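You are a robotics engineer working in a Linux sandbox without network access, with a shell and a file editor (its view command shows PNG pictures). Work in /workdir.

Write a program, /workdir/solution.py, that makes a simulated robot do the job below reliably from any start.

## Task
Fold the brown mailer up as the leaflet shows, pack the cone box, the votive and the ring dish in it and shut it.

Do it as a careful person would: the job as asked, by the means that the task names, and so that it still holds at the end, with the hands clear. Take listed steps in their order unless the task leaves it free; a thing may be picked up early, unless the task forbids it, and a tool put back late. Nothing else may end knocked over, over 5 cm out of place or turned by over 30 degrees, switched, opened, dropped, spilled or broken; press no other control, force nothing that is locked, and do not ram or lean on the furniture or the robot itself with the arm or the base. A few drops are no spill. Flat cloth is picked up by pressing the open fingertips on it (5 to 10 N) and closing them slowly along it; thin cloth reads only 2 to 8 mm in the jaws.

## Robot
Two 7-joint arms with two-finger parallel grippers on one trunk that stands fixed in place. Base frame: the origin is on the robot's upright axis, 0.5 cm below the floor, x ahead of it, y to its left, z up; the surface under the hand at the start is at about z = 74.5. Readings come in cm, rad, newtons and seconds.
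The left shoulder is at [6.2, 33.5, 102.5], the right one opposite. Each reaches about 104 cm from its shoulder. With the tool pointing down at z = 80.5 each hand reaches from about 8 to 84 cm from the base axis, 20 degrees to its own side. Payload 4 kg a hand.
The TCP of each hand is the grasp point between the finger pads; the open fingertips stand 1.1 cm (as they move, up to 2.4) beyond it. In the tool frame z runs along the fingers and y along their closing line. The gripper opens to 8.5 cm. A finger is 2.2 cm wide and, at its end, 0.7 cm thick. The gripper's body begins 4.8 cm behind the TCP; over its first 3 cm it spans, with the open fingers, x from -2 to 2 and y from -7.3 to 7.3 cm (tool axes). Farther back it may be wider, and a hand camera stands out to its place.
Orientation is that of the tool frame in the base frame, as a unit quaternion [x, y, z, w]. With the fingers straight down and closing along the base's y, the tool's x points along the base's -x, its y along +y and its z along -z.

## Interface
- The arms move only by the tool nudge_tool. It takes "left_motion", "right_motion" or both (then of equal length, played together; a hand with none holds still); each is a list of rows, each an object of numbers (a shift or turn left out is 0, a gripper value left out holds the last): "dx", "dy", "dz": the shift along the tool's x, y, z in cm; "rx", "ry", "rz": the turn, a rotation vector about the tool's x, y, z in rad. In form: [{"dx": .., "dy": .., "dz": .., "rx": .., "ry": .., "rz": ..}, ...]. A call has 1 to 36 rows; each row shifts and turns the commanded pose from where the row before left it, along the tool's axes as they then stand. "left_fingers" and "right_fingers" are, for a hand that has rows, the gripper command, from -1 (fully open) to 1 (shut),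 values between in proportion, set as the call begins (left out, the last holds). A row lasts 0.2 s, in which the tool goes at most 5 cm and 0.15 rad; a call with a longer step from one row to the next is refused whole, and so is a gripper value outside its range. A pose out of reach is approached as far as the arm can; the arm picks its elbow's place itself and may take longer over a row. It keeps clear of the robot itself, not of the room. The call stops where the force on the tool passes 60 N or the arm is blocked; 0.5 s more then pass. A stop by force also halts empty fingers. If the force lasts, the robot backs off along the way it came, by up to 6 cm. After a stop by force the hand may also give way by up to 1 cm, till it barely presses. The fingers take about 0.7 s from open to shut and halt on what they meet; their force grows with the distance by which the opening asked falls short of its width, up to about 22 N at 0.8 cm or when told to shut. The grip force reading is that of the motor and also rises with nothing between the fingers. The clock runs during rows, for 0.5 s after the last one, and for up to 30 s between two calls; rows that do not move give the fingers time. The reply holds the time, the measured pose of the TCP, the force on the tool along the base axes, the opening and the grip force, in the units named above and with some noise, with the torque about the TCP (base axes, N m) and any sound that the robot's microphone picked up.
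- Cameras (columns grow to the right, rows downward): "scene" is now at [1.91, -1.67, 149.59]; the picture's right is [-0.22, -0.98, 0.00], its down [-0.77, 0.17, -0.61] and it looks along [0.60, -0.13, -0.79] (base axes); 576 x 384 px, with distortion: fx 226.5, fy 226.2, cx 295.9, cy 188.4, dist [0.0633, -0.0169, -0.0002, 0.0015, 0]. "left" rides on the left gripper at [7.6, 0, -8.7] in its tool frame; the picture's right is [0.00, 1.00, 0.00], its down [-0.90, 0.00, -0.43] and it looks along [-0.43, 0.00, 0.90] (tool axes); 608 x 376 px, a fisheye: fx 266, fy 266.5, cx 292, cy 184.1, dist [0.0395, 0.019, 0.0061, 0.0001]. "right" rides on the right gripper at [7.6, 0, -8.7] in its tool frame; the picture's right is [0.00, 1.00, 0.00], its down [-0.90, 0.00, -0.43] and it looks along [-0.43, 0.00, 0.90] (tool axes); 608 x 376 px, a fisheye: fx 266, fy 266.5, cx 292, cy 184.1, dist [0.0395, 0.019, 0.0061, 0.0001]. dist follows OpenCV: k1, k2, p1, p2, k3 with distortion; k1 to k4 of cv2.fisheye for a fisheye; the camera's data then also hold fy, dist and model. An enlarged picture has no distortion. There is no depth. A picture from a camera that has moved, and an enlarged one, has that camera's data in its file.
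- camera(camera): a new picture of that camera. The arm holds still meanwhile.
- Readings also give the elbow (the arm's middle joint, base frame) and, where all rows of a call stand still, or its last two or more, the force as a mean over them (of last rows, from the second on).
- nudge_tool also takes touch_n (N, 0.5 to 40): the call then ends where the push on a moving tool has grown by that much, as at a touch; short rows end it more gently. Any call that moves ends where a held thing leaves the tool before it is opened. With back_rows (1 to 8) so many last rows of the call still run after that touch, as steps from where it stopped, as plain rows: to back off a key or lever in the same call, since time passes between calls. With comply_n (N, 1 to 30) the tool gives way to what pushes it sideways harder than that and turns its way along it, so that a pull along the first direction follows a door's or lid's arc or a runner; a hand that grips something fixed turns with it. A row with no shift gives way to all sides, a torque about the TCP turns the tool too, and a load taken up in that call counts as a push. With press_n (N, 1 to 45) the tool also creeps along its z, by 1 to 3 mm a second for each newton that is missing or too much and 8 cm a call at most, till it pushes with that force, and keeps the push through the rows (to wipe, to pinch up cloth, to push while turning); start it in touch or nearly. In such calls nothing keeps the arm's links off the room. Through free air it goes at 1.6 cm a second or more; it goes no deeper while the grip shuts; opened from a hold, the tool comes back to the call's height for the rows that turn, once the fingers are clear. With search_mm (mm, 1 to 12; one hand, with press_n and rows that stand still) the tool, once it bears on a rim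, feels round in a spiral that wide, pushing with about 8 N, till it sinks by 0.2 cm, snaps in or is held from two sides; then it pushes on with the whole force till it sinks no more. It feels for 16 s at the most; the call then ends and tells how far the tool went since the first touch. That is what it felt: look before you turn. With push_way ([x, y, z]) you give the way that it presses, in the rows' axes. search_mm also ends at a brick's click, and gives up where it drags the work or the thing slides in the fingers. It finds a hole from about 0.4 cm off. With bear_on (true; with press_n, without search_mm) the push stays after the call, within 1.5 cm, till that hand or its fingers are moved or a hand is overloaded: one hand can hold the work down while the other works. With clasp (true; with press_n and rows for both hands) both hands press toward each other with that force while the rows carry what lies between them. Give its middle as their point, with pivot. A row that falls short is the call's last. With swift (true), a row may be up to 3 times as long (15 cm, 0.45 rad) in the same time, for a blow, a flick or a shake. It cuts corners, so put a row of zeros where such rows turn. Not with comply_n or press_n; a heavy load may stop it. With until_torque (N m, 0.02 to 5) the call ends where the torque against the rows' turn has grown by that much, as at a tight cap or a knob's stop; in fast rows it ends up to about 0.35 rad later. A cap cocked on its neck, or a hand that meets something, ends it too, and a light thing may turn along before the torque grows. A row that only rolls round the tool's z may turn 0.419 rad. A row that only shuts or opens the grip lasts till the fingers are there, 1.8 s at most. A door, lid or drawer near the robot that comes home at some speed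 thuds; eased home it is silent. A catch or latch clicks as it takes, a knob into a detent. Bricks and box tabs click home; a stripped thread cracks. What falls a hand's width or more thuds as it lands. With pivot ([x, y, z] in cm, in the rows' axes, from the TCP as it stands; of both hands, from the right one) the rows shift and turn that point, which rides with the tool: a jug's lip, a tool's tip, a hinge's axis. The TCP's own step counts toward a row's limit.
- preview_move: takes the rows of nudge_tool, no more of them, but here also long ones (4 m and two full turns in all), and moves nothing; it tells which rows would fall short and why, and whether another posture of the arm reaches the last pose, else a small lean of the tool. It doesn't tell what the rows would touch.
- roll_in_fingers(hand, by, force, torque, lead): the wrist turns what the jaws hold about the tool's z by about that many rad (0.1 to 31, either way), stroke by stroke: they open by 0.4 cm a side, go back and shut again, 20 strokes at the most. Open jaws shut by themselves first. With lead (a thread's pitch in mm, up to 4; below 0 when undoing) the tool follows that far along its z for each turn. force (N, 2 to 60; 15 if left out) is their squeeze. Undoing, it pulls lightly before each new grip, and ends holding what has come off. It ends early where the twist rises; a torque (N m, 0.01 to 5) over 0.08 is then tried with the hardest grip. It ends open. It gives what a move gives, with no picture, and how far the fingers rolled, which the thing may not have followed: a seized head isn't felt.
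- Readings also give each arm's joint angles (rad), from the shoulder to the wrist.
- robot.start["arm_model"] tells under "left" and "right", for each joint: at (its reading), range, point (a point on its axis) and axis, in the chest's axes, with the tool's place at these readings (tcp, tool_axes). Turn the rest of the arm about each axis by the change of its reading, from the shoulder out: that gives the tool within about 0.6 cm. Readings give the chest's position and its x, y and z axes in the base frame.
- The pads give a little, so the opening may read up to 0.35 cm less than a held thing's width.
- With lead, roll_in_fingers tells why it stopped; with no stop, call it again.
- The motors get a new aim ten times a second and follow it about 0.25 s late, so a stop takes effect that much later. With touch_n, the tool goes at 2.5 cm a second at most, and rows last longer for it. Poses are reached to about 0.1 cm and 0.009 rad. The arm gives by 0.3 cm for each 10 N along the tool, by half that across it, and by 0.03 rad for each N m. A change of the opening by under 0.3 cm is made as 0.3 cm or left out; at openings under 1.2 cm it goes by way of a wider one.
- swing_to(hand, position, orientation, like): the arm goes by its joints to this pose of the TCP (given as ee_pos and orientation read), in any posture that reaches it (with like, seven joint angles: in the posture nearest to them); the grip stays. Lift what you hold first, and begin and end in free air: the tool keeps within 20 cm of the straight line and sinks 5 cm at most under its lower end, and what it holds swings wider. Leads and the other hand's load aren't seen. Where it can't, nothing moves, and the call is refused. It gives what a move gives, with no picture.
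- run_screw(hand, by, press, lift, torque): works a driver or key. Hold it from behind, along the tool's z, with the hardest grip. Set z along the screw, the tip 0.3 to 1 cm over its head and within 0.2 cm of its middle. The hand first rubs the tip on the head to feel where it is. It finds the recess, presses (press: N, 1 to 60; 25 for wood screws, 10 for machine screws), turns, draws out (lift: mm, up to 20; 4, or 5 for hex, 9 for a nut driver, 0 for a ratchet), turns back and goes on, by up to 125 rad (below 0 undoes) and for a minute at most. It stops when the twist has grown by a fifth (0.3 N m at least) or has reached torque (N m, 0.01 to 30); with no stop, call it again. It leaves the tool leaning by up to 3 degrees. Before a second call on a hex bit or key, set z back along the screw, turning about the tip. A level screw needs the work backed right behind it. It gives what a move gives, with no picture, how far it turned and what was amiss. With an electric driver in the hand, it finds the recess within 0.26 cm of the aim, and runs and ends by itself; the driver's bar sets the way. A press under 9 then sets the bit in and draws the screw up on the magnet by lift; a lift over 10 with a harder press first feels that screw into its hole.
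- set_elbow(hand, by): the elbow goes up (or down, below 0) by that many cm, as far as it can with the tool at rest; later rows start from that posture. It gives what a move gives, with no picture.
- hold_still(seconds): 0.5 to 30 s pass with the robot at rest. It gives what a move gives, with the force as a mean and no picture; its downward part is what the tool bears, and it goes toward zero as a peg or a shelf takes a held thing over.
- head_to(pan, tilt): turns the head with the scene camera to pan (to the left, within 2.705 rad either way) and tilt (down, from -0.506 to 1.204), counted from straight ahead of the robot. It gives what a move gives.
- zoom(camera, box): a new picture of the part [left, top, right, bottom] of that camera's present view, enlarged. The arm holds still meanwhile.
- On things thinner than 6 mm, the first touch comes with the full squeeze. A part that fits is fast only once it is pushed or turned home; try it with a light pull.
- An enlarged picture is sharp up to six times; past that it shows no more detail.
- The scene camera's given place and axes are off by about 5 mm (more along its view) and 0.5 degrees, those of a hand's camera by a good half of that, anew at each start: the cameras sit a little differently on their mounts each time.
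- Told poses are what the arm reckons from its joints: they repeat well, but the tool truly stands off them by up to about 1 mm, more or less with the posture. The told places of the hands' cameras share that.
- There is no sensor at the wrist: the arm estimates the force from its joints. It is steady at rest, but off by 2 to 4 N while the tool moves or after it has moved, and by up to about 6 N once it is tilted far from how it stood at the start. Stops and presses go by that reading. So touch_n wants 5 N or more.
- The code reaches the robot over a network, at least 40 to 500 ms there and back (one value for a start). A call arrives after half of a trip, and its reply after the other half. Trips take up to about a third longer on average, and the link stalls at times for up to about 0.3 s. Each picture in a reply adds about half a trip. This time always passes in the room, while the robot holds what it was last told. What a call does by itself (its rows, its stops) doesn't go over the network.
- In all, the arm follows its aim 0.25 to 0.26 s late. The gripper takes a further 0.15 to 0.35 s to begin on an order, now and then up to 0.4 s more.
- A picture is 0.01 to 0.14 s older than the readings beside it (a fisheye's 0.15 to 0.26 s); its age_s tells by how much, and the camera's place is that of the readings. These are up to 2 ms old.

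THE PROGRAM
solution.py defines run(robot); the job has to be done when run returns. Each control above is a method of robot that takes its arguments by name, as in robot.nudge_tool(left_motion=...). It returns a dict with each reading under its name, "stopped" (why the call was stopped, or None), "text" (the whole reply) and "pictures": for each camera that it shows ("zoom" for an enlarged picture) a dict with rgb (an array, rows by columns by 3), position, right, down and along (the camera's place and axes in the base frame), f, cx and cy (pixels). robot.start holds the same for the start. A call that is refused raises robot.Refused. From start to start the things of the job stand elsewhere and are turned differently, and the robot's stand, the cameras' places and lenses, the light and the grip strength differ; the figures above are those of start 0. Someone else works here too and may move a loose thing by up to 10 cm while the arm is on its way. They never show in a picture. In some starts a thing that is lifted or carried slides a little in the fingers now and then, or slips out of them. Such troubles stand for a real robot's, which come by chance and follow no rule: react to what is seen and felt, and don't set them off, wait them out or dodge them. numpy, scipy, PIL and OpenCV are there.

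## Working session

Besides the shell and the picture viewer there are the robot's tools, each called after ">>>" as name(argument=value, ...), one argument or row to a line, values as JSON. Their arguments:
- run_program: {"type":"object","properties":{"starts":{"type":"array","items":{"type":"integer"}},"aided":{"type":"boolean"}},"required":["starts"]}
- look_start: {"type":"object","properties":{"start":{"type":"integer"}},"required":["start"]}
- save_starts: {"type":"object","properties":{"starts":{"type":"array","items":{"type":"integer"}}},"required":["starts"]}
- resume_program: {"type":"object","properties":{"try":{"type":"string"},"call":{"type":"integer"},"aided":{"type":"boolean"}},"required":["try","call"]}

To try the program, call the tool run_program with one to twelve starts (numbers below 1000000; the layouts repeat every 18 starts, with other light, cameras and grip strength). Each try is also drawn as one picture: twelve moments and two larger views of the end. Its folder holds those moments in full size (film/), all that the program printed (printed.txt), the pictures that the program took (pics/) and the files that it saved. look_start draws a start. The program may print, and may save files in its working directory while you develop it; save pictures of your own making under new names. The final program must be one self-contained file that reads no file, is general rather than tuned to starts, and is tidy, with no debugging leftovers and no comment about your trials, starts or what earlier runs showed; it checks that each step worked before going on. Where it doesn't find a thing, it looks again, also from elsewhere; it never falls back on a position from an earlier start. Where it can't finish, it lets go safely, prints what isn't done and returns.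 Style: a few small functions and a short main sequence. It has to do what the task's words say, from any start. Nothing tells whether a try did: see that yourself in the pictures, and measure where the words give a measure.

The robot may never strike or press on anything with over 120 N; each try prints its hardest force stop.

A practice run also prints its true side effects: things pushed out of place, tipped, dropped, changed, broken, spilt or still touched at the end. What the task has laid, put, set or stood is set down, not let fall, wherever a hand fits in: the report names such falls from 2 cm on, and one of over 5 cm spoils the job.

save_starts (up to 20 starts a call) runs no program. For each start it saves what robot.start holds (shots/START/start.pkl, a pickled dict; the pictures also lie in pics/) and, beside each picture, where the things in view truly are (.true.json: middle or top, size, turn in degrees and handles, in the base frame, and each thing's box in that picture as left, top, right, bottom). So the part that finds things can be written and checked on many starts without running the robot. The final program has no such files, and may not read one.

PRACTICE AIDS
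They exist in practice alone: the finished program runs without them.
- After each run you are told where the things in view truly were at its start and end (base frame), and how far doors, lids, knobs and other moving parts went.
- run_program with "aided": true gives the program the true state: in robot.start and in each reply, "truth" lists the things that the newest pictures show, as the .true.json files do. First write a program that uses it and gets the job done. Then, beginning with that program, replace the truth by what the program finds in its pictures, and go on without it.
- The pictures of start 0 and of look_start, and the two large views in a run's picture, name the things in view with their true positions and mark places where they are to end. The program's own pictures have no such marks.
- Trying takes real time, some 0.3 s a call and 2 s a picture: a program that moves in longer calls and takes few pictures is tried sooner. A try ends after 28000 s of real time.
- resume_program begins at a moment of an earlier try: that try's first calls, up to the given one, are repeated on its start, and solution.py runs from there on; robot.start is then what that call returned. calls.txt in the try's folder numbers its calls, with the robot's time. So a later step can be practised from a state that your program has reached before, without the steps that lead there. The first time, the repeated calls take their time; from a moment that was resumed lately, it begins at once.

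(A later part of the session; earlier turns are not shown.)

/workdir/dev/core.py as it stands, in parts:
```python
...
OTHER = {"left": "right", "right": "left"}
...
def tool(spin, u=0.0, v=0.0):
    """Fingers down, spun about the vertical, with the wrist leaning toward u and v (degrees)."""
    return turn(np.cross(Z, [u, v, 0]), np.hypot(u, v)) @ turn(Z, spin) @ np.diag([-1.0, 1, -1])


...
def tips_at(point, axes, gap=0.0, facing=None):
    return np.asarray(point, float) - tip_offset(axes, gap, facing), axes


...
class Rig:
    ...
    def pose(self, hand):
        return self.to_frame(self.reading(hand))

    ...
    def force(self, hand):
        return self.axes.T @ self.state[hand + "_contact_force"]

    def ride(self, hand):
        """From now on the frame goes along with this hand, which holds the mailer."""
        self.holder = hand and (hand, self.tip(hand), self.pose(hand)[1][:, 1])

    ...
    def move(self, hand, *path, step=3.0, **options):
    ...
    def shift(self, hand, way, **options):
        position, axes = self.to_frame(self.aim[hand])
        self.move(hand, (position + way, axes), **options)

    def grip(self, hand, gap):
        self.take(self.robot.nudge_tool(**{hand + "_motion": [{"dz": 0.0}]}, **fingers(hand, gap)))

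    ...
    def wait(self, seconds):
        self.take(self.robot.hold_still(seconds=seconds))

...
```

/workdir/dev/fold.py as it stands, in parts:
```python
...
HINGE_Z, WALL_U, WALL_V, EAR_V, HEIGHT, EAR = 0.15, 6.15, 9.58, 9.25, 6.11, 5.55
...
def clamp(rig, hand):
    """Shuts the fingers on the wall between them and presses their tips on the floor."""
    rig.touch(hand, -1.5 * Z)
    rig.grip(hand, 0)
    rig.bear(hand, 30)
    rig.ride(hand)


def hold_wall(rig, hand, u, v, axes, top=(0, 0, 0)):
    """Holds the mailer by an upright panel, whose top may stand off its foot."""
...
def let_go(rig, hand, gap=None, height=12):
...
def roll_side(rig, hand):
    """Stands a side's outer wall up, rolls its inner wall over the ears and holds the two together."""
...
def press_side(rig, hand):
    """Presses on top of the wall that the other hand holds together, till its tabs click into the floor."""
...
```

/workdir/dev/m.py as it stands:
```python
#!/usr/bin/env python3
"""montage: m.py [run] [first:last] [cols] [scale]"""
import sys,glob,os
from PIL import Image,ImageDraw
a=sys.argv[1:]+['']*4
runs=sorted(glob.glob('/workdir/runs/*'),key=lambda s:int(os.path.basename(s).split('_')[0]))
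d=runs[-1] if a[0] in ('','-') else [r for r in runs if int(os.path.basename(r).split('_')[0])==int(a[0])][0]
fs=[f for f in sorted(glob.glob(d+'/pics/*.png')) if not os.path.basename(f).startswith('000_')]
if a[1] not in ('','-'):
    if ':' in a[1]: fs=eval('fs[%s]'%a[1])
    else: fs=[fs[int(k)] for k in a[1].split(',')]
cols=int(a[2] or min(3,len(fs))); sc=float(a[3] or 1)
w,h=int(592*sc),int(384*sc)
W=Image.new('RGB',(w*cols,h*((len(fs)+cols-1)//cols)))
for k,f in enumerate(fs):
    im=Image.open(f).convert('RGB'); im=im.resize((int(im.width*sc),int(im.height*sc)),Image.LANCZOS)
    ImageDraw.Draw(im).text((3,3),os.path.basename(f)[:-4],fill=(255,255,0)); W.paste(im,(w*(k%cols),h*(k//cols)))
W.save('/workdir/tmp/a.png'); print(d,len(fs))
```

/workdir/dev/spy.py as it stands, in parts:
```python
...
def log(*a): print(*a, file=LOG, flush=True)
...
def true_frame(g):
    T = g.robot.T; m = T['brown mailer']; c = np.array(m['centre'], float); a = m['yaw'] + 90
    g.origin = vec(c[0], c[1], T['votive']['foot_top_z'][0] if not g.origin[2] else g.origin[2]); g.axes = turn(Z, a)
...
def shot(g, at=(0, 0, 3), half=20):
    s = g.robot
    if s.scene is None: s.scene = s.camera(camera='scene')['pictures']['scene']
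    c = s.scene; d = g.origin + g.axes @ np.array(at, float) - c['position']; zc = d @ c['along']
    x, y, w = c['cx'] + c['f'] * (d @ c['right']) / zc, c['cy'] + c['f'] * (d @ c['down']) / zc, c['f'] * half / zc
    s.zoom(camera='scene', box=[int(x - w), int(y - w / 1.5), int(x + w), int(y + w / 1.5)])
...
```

```bash
cd /workdir; dev/l 44 | tail -60; tail -12 runs/044_start0/joints.txt; ls runs/044_start0 runs/044_start0/film
```

```text
97 crease W l[7.7,1.5,0.6]w8.67 F[-8,10,39] r[8.8,-6.4,2.1]w0.00 F[-0,-1,1]
98 crease  r[8.8,-13.9,3.8]w0.00 F[-2,0,0] rbe=91
99 rise  r[8.9,-14.0,10.0]w0.00 F[-1,-1,-1]
100 pry G r[8.8,-13.9,10.0]w0.00 F[-0,0,-2]
101 pry S r[-0.5,-24.2,10.0]w0.00 F[-0,-1,1]
102 pry  r[-0.6,-24.1,0.7]w0.00 F[-0,-0,-0]
103 pry T r[-0.6,-24.1,-0.1]w0.00 F[0,-0,4]
104 pry  r[-0.4,-23.4,0.0]w0.00 F[0,-5,1]
105 pry  r[-0.4,-23.4,-0.1]w0.00 F[-0,-1,4]
  edge 0.05 z 0.01 bite 0.15 missing 9.4
106 pry  r[-0.4,-23.4,-0.1]w0.00 F[-0,-8,2]
  edge -0.02 z 0.02 bite 0.62 missing 2.5
107 pry  r[-0.4,-23.4,-0.1]w0.00 F[-1,-9,2]
  edge -0.03 z 0.02 bite 0.74 missing 1.0
108 pry  r[-0.4,-20.4,5.3]w0.00 F[-1,-7,6] riw=50 rwt=12
109 pry W l[7.7,1.5,0.6]w8.67 F[-8,9,38] r[-0.4,-20.4,5.3]w0.00 F[-1,-7,5] riw=51 rwt=10
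110 pry  r[-0.5,-24.3,2.2]w0.00 F[0,0,0] riw=24 rwt=0
111 rise  r[-0.5,-24.3,10.1]w0.00 F[1,-0,-0]
112 rise  l[7.4,1.8,2.2]w7.83 F[2,-0,-1]
   ! stopped in row 2 (left hand): the held thing left the tool; the commanded pose is now the measured one
113 rise  l[7.7,1.6,10.1]w8.13 F[0,-0,-1]
114 trial W l[7.7,1.6,10.1]w8.13 F[0,-0,-1] r[-0.4,-24.4,9.9]w0.00 F[1,-0,0]
115 hold_wall G l[7.6,1.1,9.1]w3.51 F[1,1,-1]
116 hold_wall S l[-7.2,3.1,11.0]w3.51 F[-0,1,-0]
117 hold_wall  l[-6.1,3.0,1.4]w3.51 F[-0,-0,-0]
118 hold_wall G l[-6.1,3.0,1.3]w1.59 F[-1,-0,-0] M=0.2,0.0,0.2y0t0
119 clamp T l[-6.1,3.0,0.6]w1.59 F[0,2,0] M=0.2,0.0,0.2y-1t0
120 clamp G l[-6.1,3.0,0.6]w0.27 F[1,1,-1] fw=90 M=0.0,0.0,0.2y0t0
121 clamp P l[-6.1,2.9,0.6]w0.27 F[-5,9,28]
122 raise_back_wall G r[-0.4,-24.4,10.0]w3.00 F[-2,-0,1]
123 raise_back_wall S r[9.9,-9.3,10.6]w3.00 F[-0,-0,1] M=0.2,0.0,0.2y0t0
124 raise_back_wall  r[9.8,-9.3,4.6]w3.00 F[-1,-2,2] M=0.0,0.0,0.2y0t0
125 raise_back_wall G r[9.8,-9.3,4.6]w0.27 F[-1,-2,2] rbe=90
126 raise_back_wall  r[8.3,-9.4,5.8]w0.32 F[7,-6,1] bw=11 fw=92 low=1 l=-1 rbe=91 row=1 M=0.0,-0.2,0.5y-1t3
127 raise_back_wall  r[6.0,-9.5,6.1]w0.32 F[8,-3,-1] bw=32 fw=91 M=0.0,-0.2,0.2y-1t2
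128 raise_back_wall  r[3.7,-9.4,5.3]w0.32 F[9,-5,1] bw=56 fw=90 rbe=90 M=0.0,-0.2,0.2y0t0
129 raise_back_wall  r[1.8,-9.4,4.0]w0.32 F[5,-5,7] bw=78 M=0.0,0.0,0.2y-1t0
130 raise_back_wall T r[0.9,-9.4,2.7]w0.32 F[3,-3,9] bw=91 M=0.0,0.0,0.2y0t0
131 raise_back_wall  r[0.9,-9.4,2.8]w0.32 F[1,-2,2] bw=90
132 let_go  l[-6.1,3.0,0.5]w0.32 F[-1,3,11] fw=89
133 let_go G l[-6.0,3.0,0.6]w3.48 F[0,2,-1] fw=80
134 rise  l[-6.1,3.0,11.3]w3.48 F[-0,1,-2]
135 hold_wall G l[-6.1,3.0,11.3]w3.48 F[-0,1,-2]
136 hold_wall S l[1.9,9.2,11.1]w3.48 F[0,2,-0]
137 hold_wall  l[4.3,8.5,6.2]w3.48 F[0,5,8] llw=-1 low=0 l=-6 rbe=91 row=0 M=0.0,-0.5,0.2y-1t0
   ! stopped in row 6 (left hand): the arm was blocked; the commanded pose is now the measured one
Traceback (most recent call last):
  File "solution.py", line 470, in run
    try: trial(g)
         ~~~~~^^^
  File "solution.py", line 486, in trial
    hold_wall(g,'left',1.9,EAR_V,tool(0))
    ~~~~~~~~~^^^^^^^^^^^^^^^^^^^^^^^^^^^^
  File "solution.py", line 344, in hold_wall
    rig.move(hand, *way)
    ~~~~~~~~^^^^^^^^^^^^
  File "solution.py", line 150, in move
    raise Trouble(f"the {hand} hand was stopped: {why}")
<run_path>.Trouble: the left hand was stopped: stopped in row 6 (left hand): the arm was blocked; the commanded pose is now the measured one

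126 raise_back_wall  l 0.82,0.82,-0.03,1.61,-0.29,0.51,-2.22 e 28,11,131 r 0.53,0.90,0.72,1.40,-0.56,1.22,-2.81 e 35,-17,128
127 raise_back_wall  l 0.82,0.82,-0.03,1.61,-0.29,0.51,-2.22 e 28,11,131 r 0.59,0.80,0.74,1.61,-0.58,1.04,-2.76 e 32,-17,132
128 raise_back_wall  l 0.82,0.82,-0.03,1.61,-0.29,0.51,-2.22 e 28,11,131 r 0.63,0.72,0.73,1.80,-0.62,0.85,-2.69 e 29,-17,134
129 raise_back_wall  l 0.82,0.82,-0.03,1.61,-0.29,0.51,-2.22 e 28,11,131 r 0.65,0.67,0.69,1.97,-0.70,0.64,-2.62 e 27,-18,135
130 raise_back_wall T l 0.82,0.82,-0.03,1.61,-0.29,0.51,-2.22 e 28,11,131 r 0.64,0.67,0.66,2.01,-0.73,0.60,-2.58 e 28,-18,135
131 raise_back_wall  l 0.82,0.82,-0.03,1.61,-0.29,0.51,-2.22 e 28,11,131 r 0.64,0.68,0.67,1.99,-0.71,0.63,-2.60 e 28,-18,135
132 let_go  l 0.83,0.82,-0.02,1.62,-0.29,0.51,-2.22 e 27,11,131 r 0.64,0.68,0.67,1.99,-0.71,0.63,-2.60 e 28,-18,135
133 let_go G l 0.83,0.82,-0.02,1.61,-0.29,0.51,-2.22 e 27,11,131 r 0.64,0.68,0.67,1.99,-0.71,0.63,-2.59 e 28,-18,135
134 rise  l 0.86,0.65,0.04,1.54,-0.27,0.76,-2.28 e 23,14,136 r 0.64,0.68,0.67,1.99,-0.71,0.63,-2.59 e 28,-18,135
135 hold_wall G l 0.86,0.65,0.04,1.54,-0.27,0.76,-2.28 e 23,14,136 r 0.64,0.68,0.67,1.99,-0.71,0.63,-2.59 e 28,-18,135
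136 hold_wall S l 0.73,0.79,-0.05,1.22,0.04,1.12,2.31 e 29,14,132 r 0.64,0.68,0.67,1.99,-0.72,0.63,-2.59 e 28,-18,135
137 hold_wall  l 0.71,0.81,-0.06,1.37,0.08,0.83,2.26 e 29,14,132 r 0.64,0.68,0.68,1.99,-0.71,0.63,-2.60 e 28,-18,135
runs/044_start0:
calls.txt
film
film.png
joints.txt
log.txt
pics
printed.txt
solution.py

runs/044_start0/film:
00_0s.png
01_26s.png
02_59s.png
03_79s.png
04_97s.png
05_117s.png
06_151s.png
07_182s.png
08_217s.png
09_259s.png
10_330s.png
11_370s.png
```

View /workdir/start0/pics/000_scene.png

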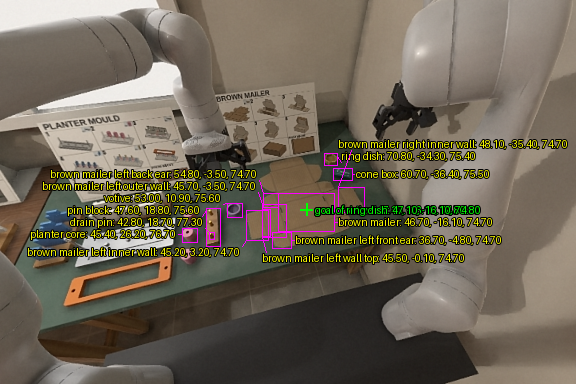

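View /workdir/runs/044_start0/film/11_370s.png

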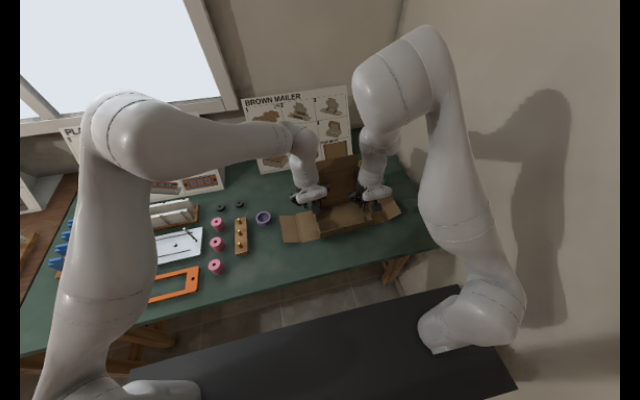

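```bash
cd /workdir; cat > dev/t2.py <<'E'
def trial(g):
    g.wait(0.5); true_frame(g)
    hold_wall(g,'left',2.2,EAR_V,tool(0,u=-12))
    let_go(g,'right',3.5)
    shot(g)
    for hand in ('right','left'):
        roll_side(g,hand)
        shot(g)
        let_go(g,OTHER[hand],3)
        press_side(g,OTHER[hand])
        clamp(g,hand)
    shot(g)
E
dev/b t2 134; sed -n 130,140p runs/044_start0/calls.txt | cut -c1-150
```

```text
130 347.1 s nudge_tool
131 348.0 s nudge_tool
132 348.9 s nudge_tool
133 350.6 s nudge_tool
134 352.2 s nudge_tool
135 353.1 s nudge_tool
136 367.2 s swing_to
137 369.6 s nudge_tool
```

>>> resume_program(
  try="044_start0",
  call=134,
  aided=true,
)

```text
start 0: the program ran to its end; ended at 558 s after 81 calls; force stops 0; side effects: mailer is still touched; mailer right side is still touched; mailer right inner is still touched; mailer left side is still touched; mailer left inner is still touched; picture: runs/045_start0/film.png
truly, at the start (base frame, cm): brown mailer middle [46.7, -16.1, 74.7], turned -86.0 degrees; cone box middle [60.7, -36.4, 75.5], turned -120.0 degrees; brown mailer inside top [47.1, -16.1, 74.8], turned -86.0 degrees; votive middle [53.0, 10.9, 75.6], turned -176.0 degrees; ring dish middle [70.8, -34.3, 75.4], turned 152.0 degrees; drain pin middle [47.6, 18.8, 77.3], turned -89.0 degrees; drain pin middle [42.8, 18.7, 77.3], turned -89.0 degrees; brown mailer left inner wall middle [45.2, 3.2, 74.7], turned to 0.0 degrees (shut 90.0, open 0.0); drain pin middle [52.4, 18.9, 77.3], turned -89.0 degrees; brown mailer left wall top middle [45.5, -0.1, 74.7], turned to 0.0 degrees (shut 90.0, open 0.0); pin block middle [47.6, 18.8, 75.6], turned -89.0 degrees; brown mailer left outer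 wall middle [45.7, -3.5, 74.7], turned to 0.0 degrees (shut 90.0, open 0.0); brown mailer left back ear middle [54.8, -3.5, 74.7], turned to 0.0 degrees (shut 90.0, open 0.0); brown mailer left front ear middle [36.7, -4.8, 74.7], turned to -0.0 degrees (shut 90.0, open 0.0); brown mailer right inner wall middle [48.1, -35.4, 74.7], turned to 0.0 degrees (shut 90.0, open 0.0); planter core middle [45.4, 26.2, 76.7], turned 91.0 degrees
truly, at the end (base frame, cm): brown mailer middle [47.8, -17.2, 74.7], turned -88.0 degrees; cone box middle [60.7, -36.4, 75.5], turned -120.0 degrees; brown mailer inside top [48.2, -17.2, 74.8], turned -88.0 degrees; votive middle [53.0, 10.9, 75.6], turned -176.0 degrees; ring dish middle [70.8, -34.3, 75.4], turned 152.0 degrees; brown mailer right front ear middle [44.3, -26.6, 77.9], turned to 89.7 degrees (shut 90.0, open 0.0); brown mailer left front ear middle [43.8, -8.1, 77.9], turned to 89.9 degrees (shut 90.0, open 0.0); brown mailer left inner wall middle [47.6, -9.1, 78.6], turned to 128.8 degrees (shut 90.0, open 0.0); brown mailer left outer wall middle [47.5, -7.7, 77.7], turned to 90.3 degrees (shut 90.0, open 0.0); brown mailer right outer wall middle [48.1, -26.8, 77.7], turned to 90.1 degrees (shut 90.0, open 0.0); brown mailer right inner wall middle [48.1, -26.2, 78.0], turned to 114.1 degrees (shut 90.0, open 0.0); brown mailer left wall top middle [47.5, -7.9, 81.1], turned to 29.2 degrees (shut 90.0, open 0.0); brown mailer right wall top middle [48.1, -26.5, 80.9], turned to 65.8 degrees (shut 90.0, open 0.0); brown mailer left back ear middle [51.3, -7.9, 77.9], turned to 89.8 degrees (shut 90.0, open 0.0); brown mailer right back ear middle [51.8, -26.4, 77.9], turned to 89.7 degrees (shut 90.0, open 0.0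); brown mailer front wall middle [41.3, -17.4, 77.7], turned to 83.2 degrees (shut 90.0, open 0.0)
truly, parts that move: brown mailer left inner wall turns from 90 (shut) to 0 (open) degrees: 0 at the start, 0 to 131.6 on the way, 128.8 at the end; brown mailer left wall top turns from 90 (shut) to 0 (open) degrees: 0 at the start, 0 to 29.2 on the way, 29.2 at the end; brown mailer left outer wall turns from 90 (shut) to 0 (open) degrees: 0 at the start, 0 to 92 on the way, 90.3 at the end; brown mailer left back ear turns from 90 (shut) to 0 (open) degrees: 0 at the start, 0 to 155.7 on the way, 89.8 at the end; brown mailer left front ear turns from 90 (shut) to 0 (open) degrees: -0 at the start, -4 to 148.3 on the way, 89.9 at the end; brown mailer right inner wall turns from 90 (shut) to 0 (open) degrees: 0 at the start, 0 to 127.7 on the way, 114.1 at the end; brown mailer back wall turns from 90 (shut) to 0 (open) degrees: -0 at the start, -0 to 91.2 on the way, 82.9 at the end; brown mailer right back ear turns from 90 (shut) to 0 (open) degrees: 0 at the start, 0 to 155.3 on the way, 89.7 at the end
```

```bash
cd /workdir; dev/l | cut -c1-200
```

```text
/workdir/runs/045_start0
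135 trial W l[-6.2,3.0,11.3]w3.48 F[-0,1,-1] r[1.0,-9.3,2.8]w0.27 F[-1,-0,5] bw=90 fw=80 lfe=86 l=-1 rbe=90 rfe=86 riw=24 row=1 M=0.0,0.0,0.2y0t0
136 hold_wall G l[-6.2,3.0,11.3]w3.48 F[-0,1,-1]
137 hold_wall S l[2.2,9.2,11.0]w3.48 F[-0,0,-1] lbe=91
138 hold_wall  l[2.2,9.2,1.5]w3.48 F[-0,2,-1] low=1
139 hold_wall G l[2.2,9.2,1.4]w1.59 F[0,2,-1]
140 clamp T l[2.2,9.2,0.5]w1.59 F[1,2,1] liw=22 low=0
141 clamp G l[2.2,9.3,0.6]w0.27 F[1,3,0] lbe=90
142 clamp P l[2.3,9.1,0.5]w0.32 F[-8,11,30] bw=91 lbe=91
143 let_go  r[1.0,-9.3,2.9]w0.32 F[2,-0,0]
144 let_go G r[1.0,-9.3,3.0]w3.48 F[0,1,2]
145 rise  r[0.9,-9.3,12.0]w3.48 F[-2,-1,-1]
148 roll_side G r[1.0,-9.3,11.9]w0.00 F[-1,-1,-1]
149 roll_side S r[0.1,-24.2,10.6]w0.00 F[-1,-1,0] M=0.2,-0.2,0.2y-1t0
150 roll_side  r[0.0,-8.0,10.4]w0.00 F[1,-4,4] low=1 l=-2 riw=51 row=78 rwt=12 M=0.0,0.0,0.2y-1t1
151 roll_side W l[2.3,9.1,0.5]w0.32 F[-3,6,30] r[-0.1,-7.9,10.4]w0.00 F[1,-4,3] rfe=87 rwt=11
152 roll_side  r[0.0,-12.5,10.9]w0.00 F[-2,1,1] low=0 riw=35 row=65 rwt=5 M=0.0,0.0,0.2y-1t0
153 rise  r[0.0,-12.5,14.0]w0.00 F[-0,-0,0] riw=27 rwt=1
154 roll_side G r[0.0,-12.5,14.4]w5.83 F[-0,-1,1]
155 roll_side S r[-2.5,-21.9,13.9]w5.83 F[-0,-1,1] l=-1
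156 roll_side  r[-2.5,-22.0,8.2]w5.83 F[-1,-1,1] row=42 M=0.0,0.0,0.2y-1t1
157 roll_side  r[-2.4,-13.9,7.9]w5.83 F[1,-2,2] riw=37 row=80 rwt=5 M=0.0,0.0,0.2y-1t0
158 roll_side  r[-2.5,-11.0,7.7]w5.97 F[1,-5,3] low=1 rfe=90 riw=44 row=90 rwt=11 M=0.0,0.0,0.2y-1t1
159 roll_side  r[-2.5,-9.1,7.4]w6.08 F[-0,-4,2] low=0 riw=54 rwt=14 M=0.0,0.0,0.2y-1t0
160 roll_side  r[-2.4,-8.6,6.5]w6.21 F[-2,-2,4] riw=64 rwt=15
161 roll_side  r[-2.4,-8.5,5.6]w6.24 F[-0,-0,4] riw=83 rwt=14
162 roll_side G r[-2.4,-7.7,5.3]w4.64 F[-1,-4,5] riw=97 rwt=11
163 roll_side G r[-2.4,-7.7,3.6]w4.43 F[0,-2,4] riw=125 rwt=10
164 roll_side G r[-2.5,-8.1,2.5]w3.32 F[-1,1,8] riw=128 rwt=18
165 roll_side G r[-2.5,-8.5,1.8]w2.40 F[-3,2,7] riw=124 rwt=36
166 roll_side G r[-2.5,-8.9,1.6]w1.73 F[1,3,1] fw=81 rwt=45
167 roll_side  r[-3.1,-8.9,1.4]w1.59 F[2,-0,2] fw=82 riw=122 rwt=50
   ! stopped in row 3 (right hand): the held thing left the tool; the commanded pose is now the measured one
168 roll_side  r[-3.2,-9.0,1.3]w1.51 F[2,1,2] riw=123 M=0.0,0.0,0.2y0t0
169 roll_side G r[-3.3,-9.1,1.3]w1.16 F[0,1,1] riw=122 rwt=55
171 let_go  l[2.2,9.1,0.5]w0.32 F[-3,5,15] riw=121 rwt=56
172 let_go G l[2.2,9.1,0.6]w3.00 F[1,1,-0] bw=90 rwt=57
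173 rise  l[2.2,9.2,11.0]w3.00 F[1,1,-1] riw=120 tf=-1
174 press_side G l[2.2,9.2,10.9]w0.00 F[1,1,-1]
175 press_side S l[0.0,-0.1,10.9]w0.00 F[-0,2,-1] bw=82 l=-2 rwt=56 M=-0.2,0.0,0.2y1t0
176 press_side  l[2.9,-8.8,7.9]w0.00 F[-0,13,8] l=-1 rwt=57 M=0.0,-0.8,0.2y-1t0
177 press_side T l[3.1,-8.8,7.1]w0.00 F[-0,2,-0] l=-2 rwt=58
178 press_side  l[3.2,-8.9,7.1]w0.00 F[-2,3,2] l=-3
179 press_side  l[3.3,-9.0,6.9]w0.00 F[-1,5,4] l=-4
180 press_side  l[3.3,-9.0,6.7]w0.00 F[0,3,4]
181 press_side  l[3.3,-9.1,6.4]w0.00 F[1,5,4] l=-5
182 press_side  l[3.4,-9.2,6.3]w0.00 F[1,7,5]
183 press_side  l[3.4,-9.3,6.3]w0.00 F[-1,9,9]
184 press_side  l[3.4,-9.4,6.3]w0.00 F[-2,9,13] l=-6 riw=119 M=0.0,-0.8,0.5y-1t2
185 press_side  l[3.5,-9.5,6.2]w0.00 F[-2,10,15] rwt=59 M=0.0,-0.8,0.5y-1t3
186 press_side  l[3.5,-9.7,6.1]w0.00 F[-3,12,18] fw=83 l=-7 M=0.0,-0.8,0.8y-1t4
187 press_side  l[3.5,-9.5,4.8]w0.00 F[1,9,7] l=-6 M=0.5,-1.0,0.5y-4t1
188 press_side  l[3.6,-9.5,4.6]w0.00 F[1,10,8] l=-7 M=0.5,-1.2,0.2y-4t1
189 press_side  l[3.6,-9.6,4.3]w0.00 F[0,11,9] l=-8
190 press_side  l[-0.1,0.1,11.2]w0.00 F[-1,-0,-0] l=-1 rwt=58 M=0.0,-0.5,0.2y-1t1
191 clamp T r[-3.4,-9.6,0.6]w1.08 F[-0,1,2] M=0.0,-0.5,0.2y-1t0
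192 clamp G r[-3.5,-9.7,0.7]w0.92 F[0,-0,1] riw=120 rwt=60 M=0.0,-0.5,0.5y-1t2
193 clamp P r[-3.3,-9.6,0.5]w0.92 F[-5,-3,31] riw=119 rwt=61 M=0.0,-0.5,0.5y-1t1
194 roll_side G l[-0.1,0.0,11.2]w0.00 F[0,-1,0] riw=118 rwt=62 M=0.2,-0.5,0.5y-1t1
195 roll_side S l[-0.1,24.3,10.6]w0.00 F[0,0,-1] bw=83 riw=113 rwt=67
196 roll_side  l[0.1,7.9,10.3]w0.00 F[-2,1,1] lfe=88 liw=45 low=80 lwt=12 riw=111 rwt=69 M=0.0,-0.5,0.2y-2t0
197 roll_side W l[0.0,7.9,10.3]w0.00 F[-2,1,0] r[-3.3,-9.6,0.3]w0.97 F[-0,-1,26] lfe=89 liw=38 low=84 lwt=9 M=0.2,-0.5,0.2y-2t0
198 roll_side  l[0.1,12.5,10.8]w0.00 F[1,0,-1] lfe=86 liw=27 low=66 lwt=3 riw=112 rwt=68 M=0.2,-0.5,0.2y-1t1
199 rise  l[0.0,12.5,14.1]w0.00 F[1,0,-3] liw=23 lwt=1 M=0.0,-0.5,0.2y-1t1
200 roll_side G l[0.0,12.5,14.5]w5.83 F[-0,0,-1]
201 roll_side S l[-2.5,21.9,13.9]w5.83 F[-1,1,0] riw=113 rwt=67
202 roll_side  l[-2.5,22.0,8.2]w5.83 F[-1,1,0] low=45 rwt=66
203 roll_side  l[-2.6,13.9,7.8]w5.83 F[-0,2,0] lfe=88 liw=30 low=79 lwt=5 riw=114
204 roll_side  l[-2.6,11.0,7.6]w5.97 F[1,5,-0] lbe=105 lfe=106 liw=36 low=92 lwt=10
205 roll_side  l[-2.5,9.3,7.3]w6.13 F[0,4,1] lbe=106 liw=44 lwt=14 M=0.2,-0.5,0.2y-1t1
206 roll_side  l[-2.5,8.6,6.5]w6.24 F[1,4,2] liw=48 lwt=21 M=0.2,-0.5,0.2y-1t0
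207 roll_side  l[-2.5,8.4,5.7]w6.37 F[2,2,3] lbe=97 lfe=97 liw=62 low=91 lwt=24 M=0.0,-0.5,0.2y-1t0
208 roll_side G l[-2.5,7.6,5.4]w4.75 F[2,0,4] lbe=91 lfe=89 liw=69 low=88 lwt=25
209 roll_side G l[-2.5,7.4,3.9]w4.83 F[1,1,4] lfe=90 liw=102 low=90 lwt=23
   ! stopped in row 3 (left hand): the held thing left the tool; the commanded pose is now the measured one
210 roll_side G l[-2.5,7.6,3.7]w4.89 F[1,1,5] lfe=89 liw=108 low=89 M=0.0,-0.5,0.2y-2t0
211 roll_side G l[-2.5,7.6,2.8]w4.56 F[0,-5,8] lbe=90 lfe=90 liw=132 low=90 lwt=21
212 roll_side G l[-2.6,7.6,2.3]w4.75 F[1,-1,2] liw=130 lwt=24 M=0.0,-0.5,0.2y-1t0
   ! stopped in row 2 (left hand): the held thing left the tool; the commanded pose is now the measured one
213 roll_side G l[-2.6,7.6,2.4]w4.72 F[1,-4,2] lwt=26 M=0.0,-0.5,0.2y-2t0
   ! stopped in row 2 (left hand): the held thing left the tool; the commanded pose is now the measured one
214 roll_side G l[-2.6,7.7,2.3]w4.72 F[1,-4,2] liw=129 lwt=28 M=0.0,-0.5,0.2y-1t0
   ! stopped in row 2 (left hand): the held thing left the tool; the commanded pose is now the measured one
215 roll_side G l[-2.6,7.6,2.4]w4.64 F[1,-3,3] lwt=29
   ! stopped in row 2 (left hand): the held thing left the tool; the commanded pose is now the measured one
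Traceback (most recent call last):
  File "solution.py", line 470, in run
    try: trial(g)
         ~~~~~^^^
  File "solution.py", line 478, in trial
    roll_side(g,hand)
    ~~~~~~~~~^^^^^^^^
  File "solution.py", line 402, in roll_side
    rig.move(hand, finger(v, z, gap), step=0.7, **fingers(hand, gap))
    ~~~~~~~~^^^^^^^^^^^^^^^^^^^^^^^^^^^^^^^^^^^^^^^^^^^^^^^^^^^^^^^^^
  File "solution.py", line 150, in move
    raise Trouble(f"the {hand} hand was stopped: {why}")
<run_path>.Trouble: the left hand was stopped: stopped in row 2 (left hand): the held thing left the tool; the commanded pose is now the measured one
```

```bash
cd /workdir; cat > dev/t2.py <<'E'
def trial(g):
    g.wait(0.5); true_frame(g)
    shot(g,(0,-5,14),22)
    g.robot.camera(camera='left'); g.robot.camera(camera='right')
E
dev/b t2 177
```

```text
(no output)
```

>>> resume_program(
  try="045_start0",
  call=177,
  aided=true,
)

```text
start 0: the program ran to its end; ended at 468 s after 5 calls; force stops 0; side effects: mailer lid is still touched; mailer right side is still touched; mailer right inner is still touched; picture: runs/046_start0/film.png
truly, at the start (base frame, cm): brown mailer middle [46.7, -16.1, 74.7], turned -86.0 degrees; cone box middle [60.7, -36.4, 75.5], turned -120.0 degrees; brown mailer inside top [47.1, -16.1, 74.8], turned -86.0 degrees; votive middle [53.0, 10.9, 75.6], turned -176.0 degrees; ring dish middle [70.8, -34.3, 75.4], turned 152.0 degrees; drain pin middle [47.6, 18.8, 77.3], turned -89.0 degrees; drain pin middle [42.8, 18.7, 77.3], turned -89.0 degrees; brown mailer left inner wall middle [45.2, 3.2, 74.7], turned to 0.0 degrees (shut 90.0, open 0.0); drain pin middle [52.4, 18.9, 77.3], turned -89.0 degrees; brown mailer left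 wall top middle [45.5, -0.1, 74.7], turned to 0.0 degrees (shut 90.0, open 0.0); pin block middle [47.6, 18.8, 75.6], turned -89.0 degrees; brown mailer left outer wall middle [45.7, -3.5, 74.7], turned to 0.0 degrees (shut 90.0, open 0.0); brown mailer left back ear middle [54.8, -3.5, 74.7], turned to 0.0 degrees (shut 90.0, open 0.0); brown mailer left front ear middle [36.7, -4.8, 74.7], turned to -0.0 degrees (shut 90.0, open 0.0); brown mailer right inner wall middle [48.1, -35.4, 74.7], turned to 0.0 degrees (shut 90.0, open 0.0); planter core middle [45.4, 26.2, 76.7], turned 91.0 degrees
truly, at the end (base frame, cm): brown mailer middle [47.6, -17.5, 74.7], turned -89.0 degrees; cone box middle [60.7, -36.4, 75.5], turned -120.0 degrees; brown mailer inside top [48.0, -17.5, 74.8], turned -89.0 degrees; votive middle [53.0, 10.9, 75.6], turned -176.0 degrees; ring dish middle [70.8, -34.3, 75.4], turned 152.0 degrees; brown mailer right front ear middle [43.9, -26.8, 78.0], turned to 89.9 degrees (shut 90.0, open 0.0); brown mailer right outer wall middle [47.7, -27.1, 77.8], turned to 90.4 degrees (shut 90.0, open 0.0); brown mailer right inner wall middle [47.7, -26.3, 78.2], turned to 119.8 degrees (shut 90.0, open 0.0); brown mailer right wall top middle [47.7, -26.7, 81.0], turned to 57.6 degrees (shut 90.0, open 0.0); brown mailer right back ear middle [51.6, -26.7, 77.9], turned to 89.9 degrees (shut 90.0, open 0.0); brown mailer right lid wing middle [55.8, -28.1, 86.7], turned to 0.1 degrees (shut 90.0, open 0.0); brown mailer lid middle [55.7, -17.4, 86.6], turned to -2.1 degrees (shut 90.0, open 0.0); brown mailer back wall middle [54.2, -17.4, 77.7], turned to 82.3 degrees (shut 90.0, open 0.0); brown mailer front wall middle [41.1, -17.6, 77.7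], turned to 82.4 degrees (shut 90.0, open 0.0); brown mailer tuck flap middle [57.3, -17.4, 95.1], turned to -0.9 degrees (shut 90.0, open 0.0); brown mailer left back ear middle [51.4, -8.3, 77.9], turned to 90.9 degrees (shut 90.0, open 0.0)
truly, parts that move: brown mailer left inner wall turns from 90 (shut) to 0 (open) degrees: 0 at the start, 0 to 21.8 on the way, 21.8 at the end; brown mailer left wall top turns from 90 (shut) to 0 (open) degrees: 0 at the start, 0 to 0.5 on the way, 0.5 at the end; brown mailer left outer wall turns from 90 (shut) to 0 (open) degrees: 0 at the start, 0 to 0.7 on the way, -0 at the end; brown mailer left back ear turns from 90 (shut) to 0 (open) degrees: 0 at the start, 0 to 91 on the way, 90.9 at the end; brown mailer left front ear turns from 90 (shut) to 0 (open) degrees: -0 at the start, -0 to 86.4 on the way, 86.4 at the end; brown mailer right inner wall turns from 90 (shut) to 0 (open) degrees: 0 at the start, 0 to 127.7 on the way, 119.8 at the end; brown mailer right back ear turns from 90 (shut) to 0 (open) degrees: 89.8 at the start, 89.6 to 90.2 on the way, 89.9 at the end; brown mailer right front ear turns from 90 (shut) to 0 (open) degrees: 86.4 at the start, 86.4 to 90.2 on the way, 89.9 at the end
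```

```bash
cd /workdir; dev/l | cut -c1-200; dev/m.py - 1:4 2 1.2
```

```text
/workdir/runs/046_start0
178 trial W l[3.3,-8.1,7.2]w0.00 F[-0,3,-1] r[-3.2,-9.2,1.0]w1.11 F[-1,-2,1] bw=82 fw=82 lbe=91 l=-2 rbe=90 rfe=90 riw=120 row=90 rwt=58 tf=-1 M=0.0,0.0,0.2y0t0
/workdir/runs/046_start0 3
```

View /workdir/tmp/a.png

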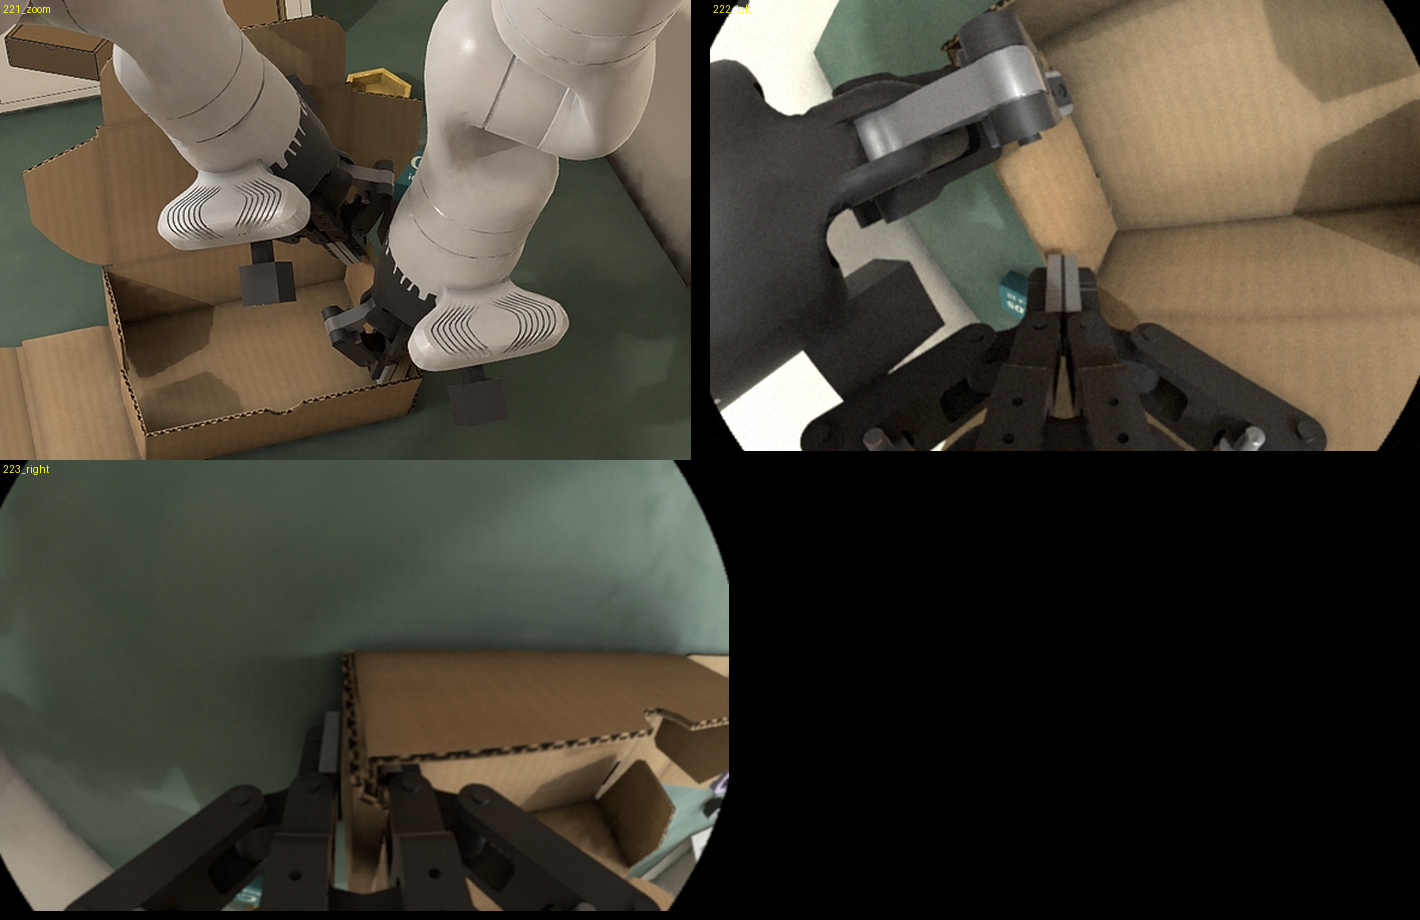

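```bash
cd /workdir; dev/l 43 | cut -c1-200; sed -n '/^def trial/,$p' runs/043_start0/solution.py; dev/l 31 | cut -c1-160 | tail -22
```

```text
/workdir/runs/043_start0
91 trial W l[2.5,9.2,1.6]w0.97 F[1,6,-1] r[-3.6,9.1,6.6]w0.00 F[-6,-3,22] fw=83 lfe=90 liw=110 low=90 lwt=70 rfe=-1 M=0.0,0.0,0.2y0t0
92 trial  r[-3.6,9.1,6.6]w0.00 F[-7,-3,29]
93 trial  r[-3.6,9.1,6.6]w0.00 F[-8,-4,35]
94 trial  r[-3.7,9.1,6.5]w0.00 F[-9,-5,39] liw=108 lwt=72
95 trial  r[-3.6,9.1,6.5]w0.00 F[-9,-6,46] fw=84 liw=102 lwt=78
96 trial  r[-3.6,9.1,6.3]w0.00 F[-7,-7,47] fw=88 liw=88 lwt=92
   ! heard: click, click
97 trial  r[-3.6,9.1,6.3]w0.00 F[-8,-8,55] liw=86 lwt=95
98 trial W l[2.5,9.3,1.6]w0.97 F[3,6,-1] r[-3.6,9.1,6.2]w0.00 F[-8,-8,55]
100 trial G l[2.5,9.3,1.6]w1.57 F[-0,0,-1] lbe=1 liw=85 llw=1 M=0.0,0.0,0.5y0t1
101 trial W l[2.5,9.3,1.6]w1.57 F[0,-0,-2] r[-3.6,9.1,6.2]w0.00 F[-7,-7,53]
102 trial  r[-3.6,9.1,6.2]w0.00 F[-6,-7,45] M=0.0,0.0,0.2y0t1
103 trial  r[-3.6,9.0,6.2]w0.00 F[-5,-6,40]
104 trial  r[-3.6,9.0,6.2]w0.00 F[-5,-6,34]
105 trial  r[-3.6,9.0,6.2]w0.00 F[-4,-5,27]
106 trial  r[-3.6,9.0,6.2]w0.00 F[-2,-5,21]
107 trial  r[-3.6,9.0,6.2]w0.00 F[0,-4,14]
108 rise  r[-3.7,9.2,9.5]w0.00 F[0,-3,0] M=0.0,0.2,0.2y0t0
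109 trial G l[2.5,9.3,1.7]w3.05 F[-1,1,-1]
110 trial W l[2.5,9.3,1.8]w3.05 F[-1,1,-1] r[-3.7,9.2,9.5]w0.00 F[0,-3,0]
def trial(g):
    g.wait(0.5); true_frame(g)
    for z in range(8):
        g.shift('right',-0.3*Z,step=0.1)
        if g.force('right')[2]>48: break
    g.wait(1)
    g.robot.zoom(camera='right',box=[130,70,370,230])
    g.grip('left',1.6)
    g.wait(1)
    for z in range(6):
        g.shift('right',0.3*Z,step=0.1)
    rise(g,'right',10)
    g.grip('left',3)
    g.wait(1)

N0=90
/workdir/runs/031_start0
71 trial W l[-0.9,9.3,2.2]w0.92 F[1,-6,-1] r[7.3,-1.6,0.4]w8.67 F[-2,-1,40] fw=82 lfe=90 liw=123 low=90 lwt=57 M=0.0,0.0,0.2y0t0
72 trial  l[-0.9,9.3,2.2]w0.92 F[-0,-4,-1] liw=122
73 trial  l[-0.9,9.3,2.2]w0.92 F[-2,-2,2]
74 trial  l[-0.9,9.3,2.2]w0.92 F[-4,0,6] lwt=58
75 trial  l[-0.9,9.2,2.1]w0.92 F[-5,3,10]
76 trial  l[-0.9,9.2,2.1]w0.92 F[-5,4,13] liw=121
77 trial W l[-0.9,9.2,2.1]w0.92 F[-5,4,13] r[7.3,-1.5,0.4]w8.67 F[-1,-1,40] lwt=59
78 trial G l[-0.8,9.2,2.2]w3.05 F[1,1,1] liw=114 lwt=50
79 rise  l[-0.7,9.3,11.2]w3.00 F[0,1,-3] fw=79 lfe=88 liw=74 low=53 lwt=33
80 trial W l[-0.6,9.2,11.2]w3.00 F[1,1,-2] r[7.3,-1.5,0.4]w8.67 F[-2,-1,40]
```

```bash
cd /workdir
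cat > dev/t2.py <<'E'
def trial(g):
    g.wait(0.5); true_frame(g); g.ride('left')
    h='right'
    g.grip(h,1.5)
    g.move(h,tips_at((-1.5,-9.0,2.3),tool(0),1.5),step=0.4)
    g.shift(h,-0.25*Y)
    g.grip(h,0)
    log(g.state['right_grasp_force'])
    for k in range(14):
        g.shift(h,-0.4*Z,step=0.2)
        if g.force(h)[2]>52 or 'click' in g.state['text']: break
    g.wait(3)
    g.wait(3)
E
dev/b t2 169
```

```text
(no output)
```

>>> resume_program(
  try="045_start0",
  call=169,
  aided=true,
)

```text
start 0: the program ran to its end; ended at 481 s after 19 calls; force stops 0; side effects: mailer is still touched; mailer left back ear is still touched; mailer right side is still touched; mailer right inner is still touched; mailer left side is still touched; picture: runs/047_start0/film.png
truly, at the start (base frame, cm): brown mailer middle [46.7, -16.1, 74.7], turned -86.0 degrees; cone box middle [60.7, -36.4, 75.5], turned -120.0 degrees; brown mailer inside top [47.1, -16.1, 74.8], turned -86.0 degrees; votive middle [53.0, 10.9, 75.6], turned -176.0 degrees; ring dish middle [70.8, -34.3, 75.4], turned 152.0 degrees; drain pin middle [47.6, 18.8, 77.3], turned -89.0 degrees; drain pin middle [42.8, 18.7, 77.3], turned -89.0 degrees; brown mailer left inner wall middle [45.2, 3.2, 74.7], turned to 0.0 degrees (shut 90.0, open 0.0); drain pin middle [52.4, 18.9, 77.3], turned -89.0 degrees; brown mailer left wall top middle [45.5, -0.1, 74.7], turned to 0.0 degrees (shut 90.0, open 0.0); pin block middle [47.6, 18.8, 75.6], turned -89.0 degrees; brown mailer left outer wall middle [45.7, -3.5, 74.7], turned to 0.0 degrees (shut 90.0, open 0.0); brown mailer left back ear middle [54.8, -3.5, 74.7], turned to 0.0 degrees (shut 90.0, open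 0.0); brown mailer left front ear middle [36.7, -4.8, 74.7], turned to -0.0 degrees (shut 90.0, open 0.0); brown mailer right inner wall middle [48.1, -35.4, 74.7], turned to 0.0 degrees (shut 90.0, open 0.0); planter core middle [45.4, 26.2, 76.7], turned 91.0 degrees
truly, at the end (base frame, cm): brown mailer middle [47.6, -16.9, 74.7], turned -88.0 degrees; cone box middle [60.7, -36.4, 75.5], turned -120.0 degrees; brown mailer inside top [48.0, -16.9, 74.8], turned -88.0 degrees; votive middle [53.0, 10.9, 75.6], turned -176.0 degrees; ring dish middle [70.8, -34.3, 75.4], turned 152.0 degrees; brown mailer right outer wall middle [48.0, -26.5, 77.7], turned to 89.7 degrees (shut 90.0, open 0.0); brown mailer right inner wall middle [47.9, -25.9, 77.9], turned to 99.7 degrees (shut 90.0, open 0.0); brown mailer left back ear middle [50.6, -7.6, 77.5], turned to 90.9 degrees (shut 90.0, open 0.0); brown mailer right front ear middle [44.4, -26.3, 77.7], turned to 89.5 degrees (shut 90.0, open 0.0); brown mailer right wall top middle [48.0, -26.2, 80.8], turned to 80.7 degrees (shut 90.0, open 0.0); brown mailer right back ear middle [51.3, -26.0, 77.5], turned to 89.6 degrees (shut 90.0, open 0.0); brown mailer left outer wall middle [47.1, -4.3, 74.7], turned to 0.1 degrees (shut 90.0, open 0.0); brown mailer left front ear middle [43.7, -7.6, 77.7], turned to 86.4 degrees (shut 90.0, open 0.0); brown mailer left wall top middle [47.0, -0.9, 74.7], turned to 0.5 degrees (shut 90.0, open 0.0); brown mailer left inner wall middle [46.9, 2.2, 75.8], turned to 21.8 degrees (shut 90.0, open 0.0); brown mailer back wall middle [53.7, -16.7, 77.7], turned to 91.0 degrees (shut 90.0, open 0.0)
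truly, parts that move: brown mailer left inner wall turns from 90 (shut) to 0 (open) degrees: 0 at the start, 0 to 21.8 on the way, 21.8 at the end; brown mailer left wall top turns from 90 (shut) to 0 (open) degrees: 0 at the start, 0 to 0.5 on the way, 0.5 at the end; brown mailer left outer wall turns from 90 (shut) to 0 (open) degrees: 0 at the start, 0 to 0.8 on the way, 0.1 at the end; brown mailer left back ear turns from 90 (shut) to 0 (open) degrees: 0 at the start, 0 to 91 on the way, 90.9 at the end; brown mailer left front ear turns from 90 (shut) to 0 (open) degrees: -0 at the start, -0 to 86.4 on the way, 86.4 at the end; brown mailer right inner wall turns from 90 (shut) to 0 (open) degrees: 0 at the start, 0 to 127.7 on the way, 99.7 at the end; brown mailer right back ear turns from 90 (shut) to 0 (open) degrees: 89.8 at the start, 89.6 to 90.2 on the way, 89.6 at the end; brown mailer right front ear turns from 90 (shut) to 0 (open) degrees: 86.4 at the start, 86.4 to 90.2 on the way, 89.5 at the end
```

```bash
cd /workdir; dev/l | cut -c1-200
```

```text
/workdir/runs/047_start0
170 trial W l[2.2,9.2,0.5]w0.32 F[-1,4,30] r[-3.2,-9.1,1.3]w1.16 F[-0,0,1] fw=82 lbe=91 lfe=86 liw=22 rbe=90 rfe=90 riw=121 row=90 rwt=56 M=0.0,0.0,0.2y0t0
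171 trial G r[-3.2,-9.1,1.3]w1.51 F[0,1,0] riw=120 rwt=54
172 trial  r[-1.6,-9.0,2.3]w1.57 F[-2,2,-0] bw=91 low=1 riw=122 rwt=49 M=0.0,0.0,0.2y0t1
173 trial  r[-1.7,-9.1,2.3]w1.57 F[-0,3,-1] riw=123 rwt=50
174 trial G r[-1.6,-9.2,2.3]w0.92 F[-0,4,-1] riw=122 rwt=57
21.6
175 trial  r[-1.6,-9.3,2.0]w0.92 F[0,0,3] low=0 riw=121 rwt=59 M=0.0,0.0,0.2y0t0
176 trial  r[-1.6,-9.2,2.0]w0.92 F[-2,0,13] riw=120
177 trial  r[-1.6,-9.2,2.0]w0.92 F[-4,-0,22] rwt=60
178 trial  r[-1.6,-9.2,2.0]w0.92 F[-7,-0,31] riw=119
179 trial  r[-1.5,-9.2,1.7]w0.92 F[-7,-1,33] riw=118 rwt=61
180 trial  r[-1.5,-9.2,1.3]w0.92 F[-6,-2,32] riw=117 rwt=62
181 trial  r[-1.4,-9.2,0.9]w0.92 F[-5,-2,33] riw=116 rwt=64
182 trial  r[-1.4,-9.2,0.6]w0.92 F[-3,-1,34] riw=115 rwt=65
183 trial  r[-1.4,-9.2,0.3]w0.92 F[-4,-2,36] riw=113 rwt=67
184 trial  r[-1.4,-9.2,0.2]w0.92 F[-5,-2,43] riw=104 rwt=76
185 trial  r[-1.4,-9.2,0.2]w0.92 F[-7,-2,51] riw=101 rwt=79
186 trial  r[-1.4,-9.2,0.2]w0.92 F[-7,-3,60] riw=100 rwt=80
   ! heard: click, click
187 trial W l[2.2,9.2,0.5]w0.32 F[1,2,29] r[-1.4,-9.2,0.2]w0.92 F[-7,-3,57] rwt=81
188 trial W l[2.2,9.2,0.5]w0.32 F[1,2,30] r[-1.4,-9.2,0.2]w0.92 F[-6,-3,60]
```

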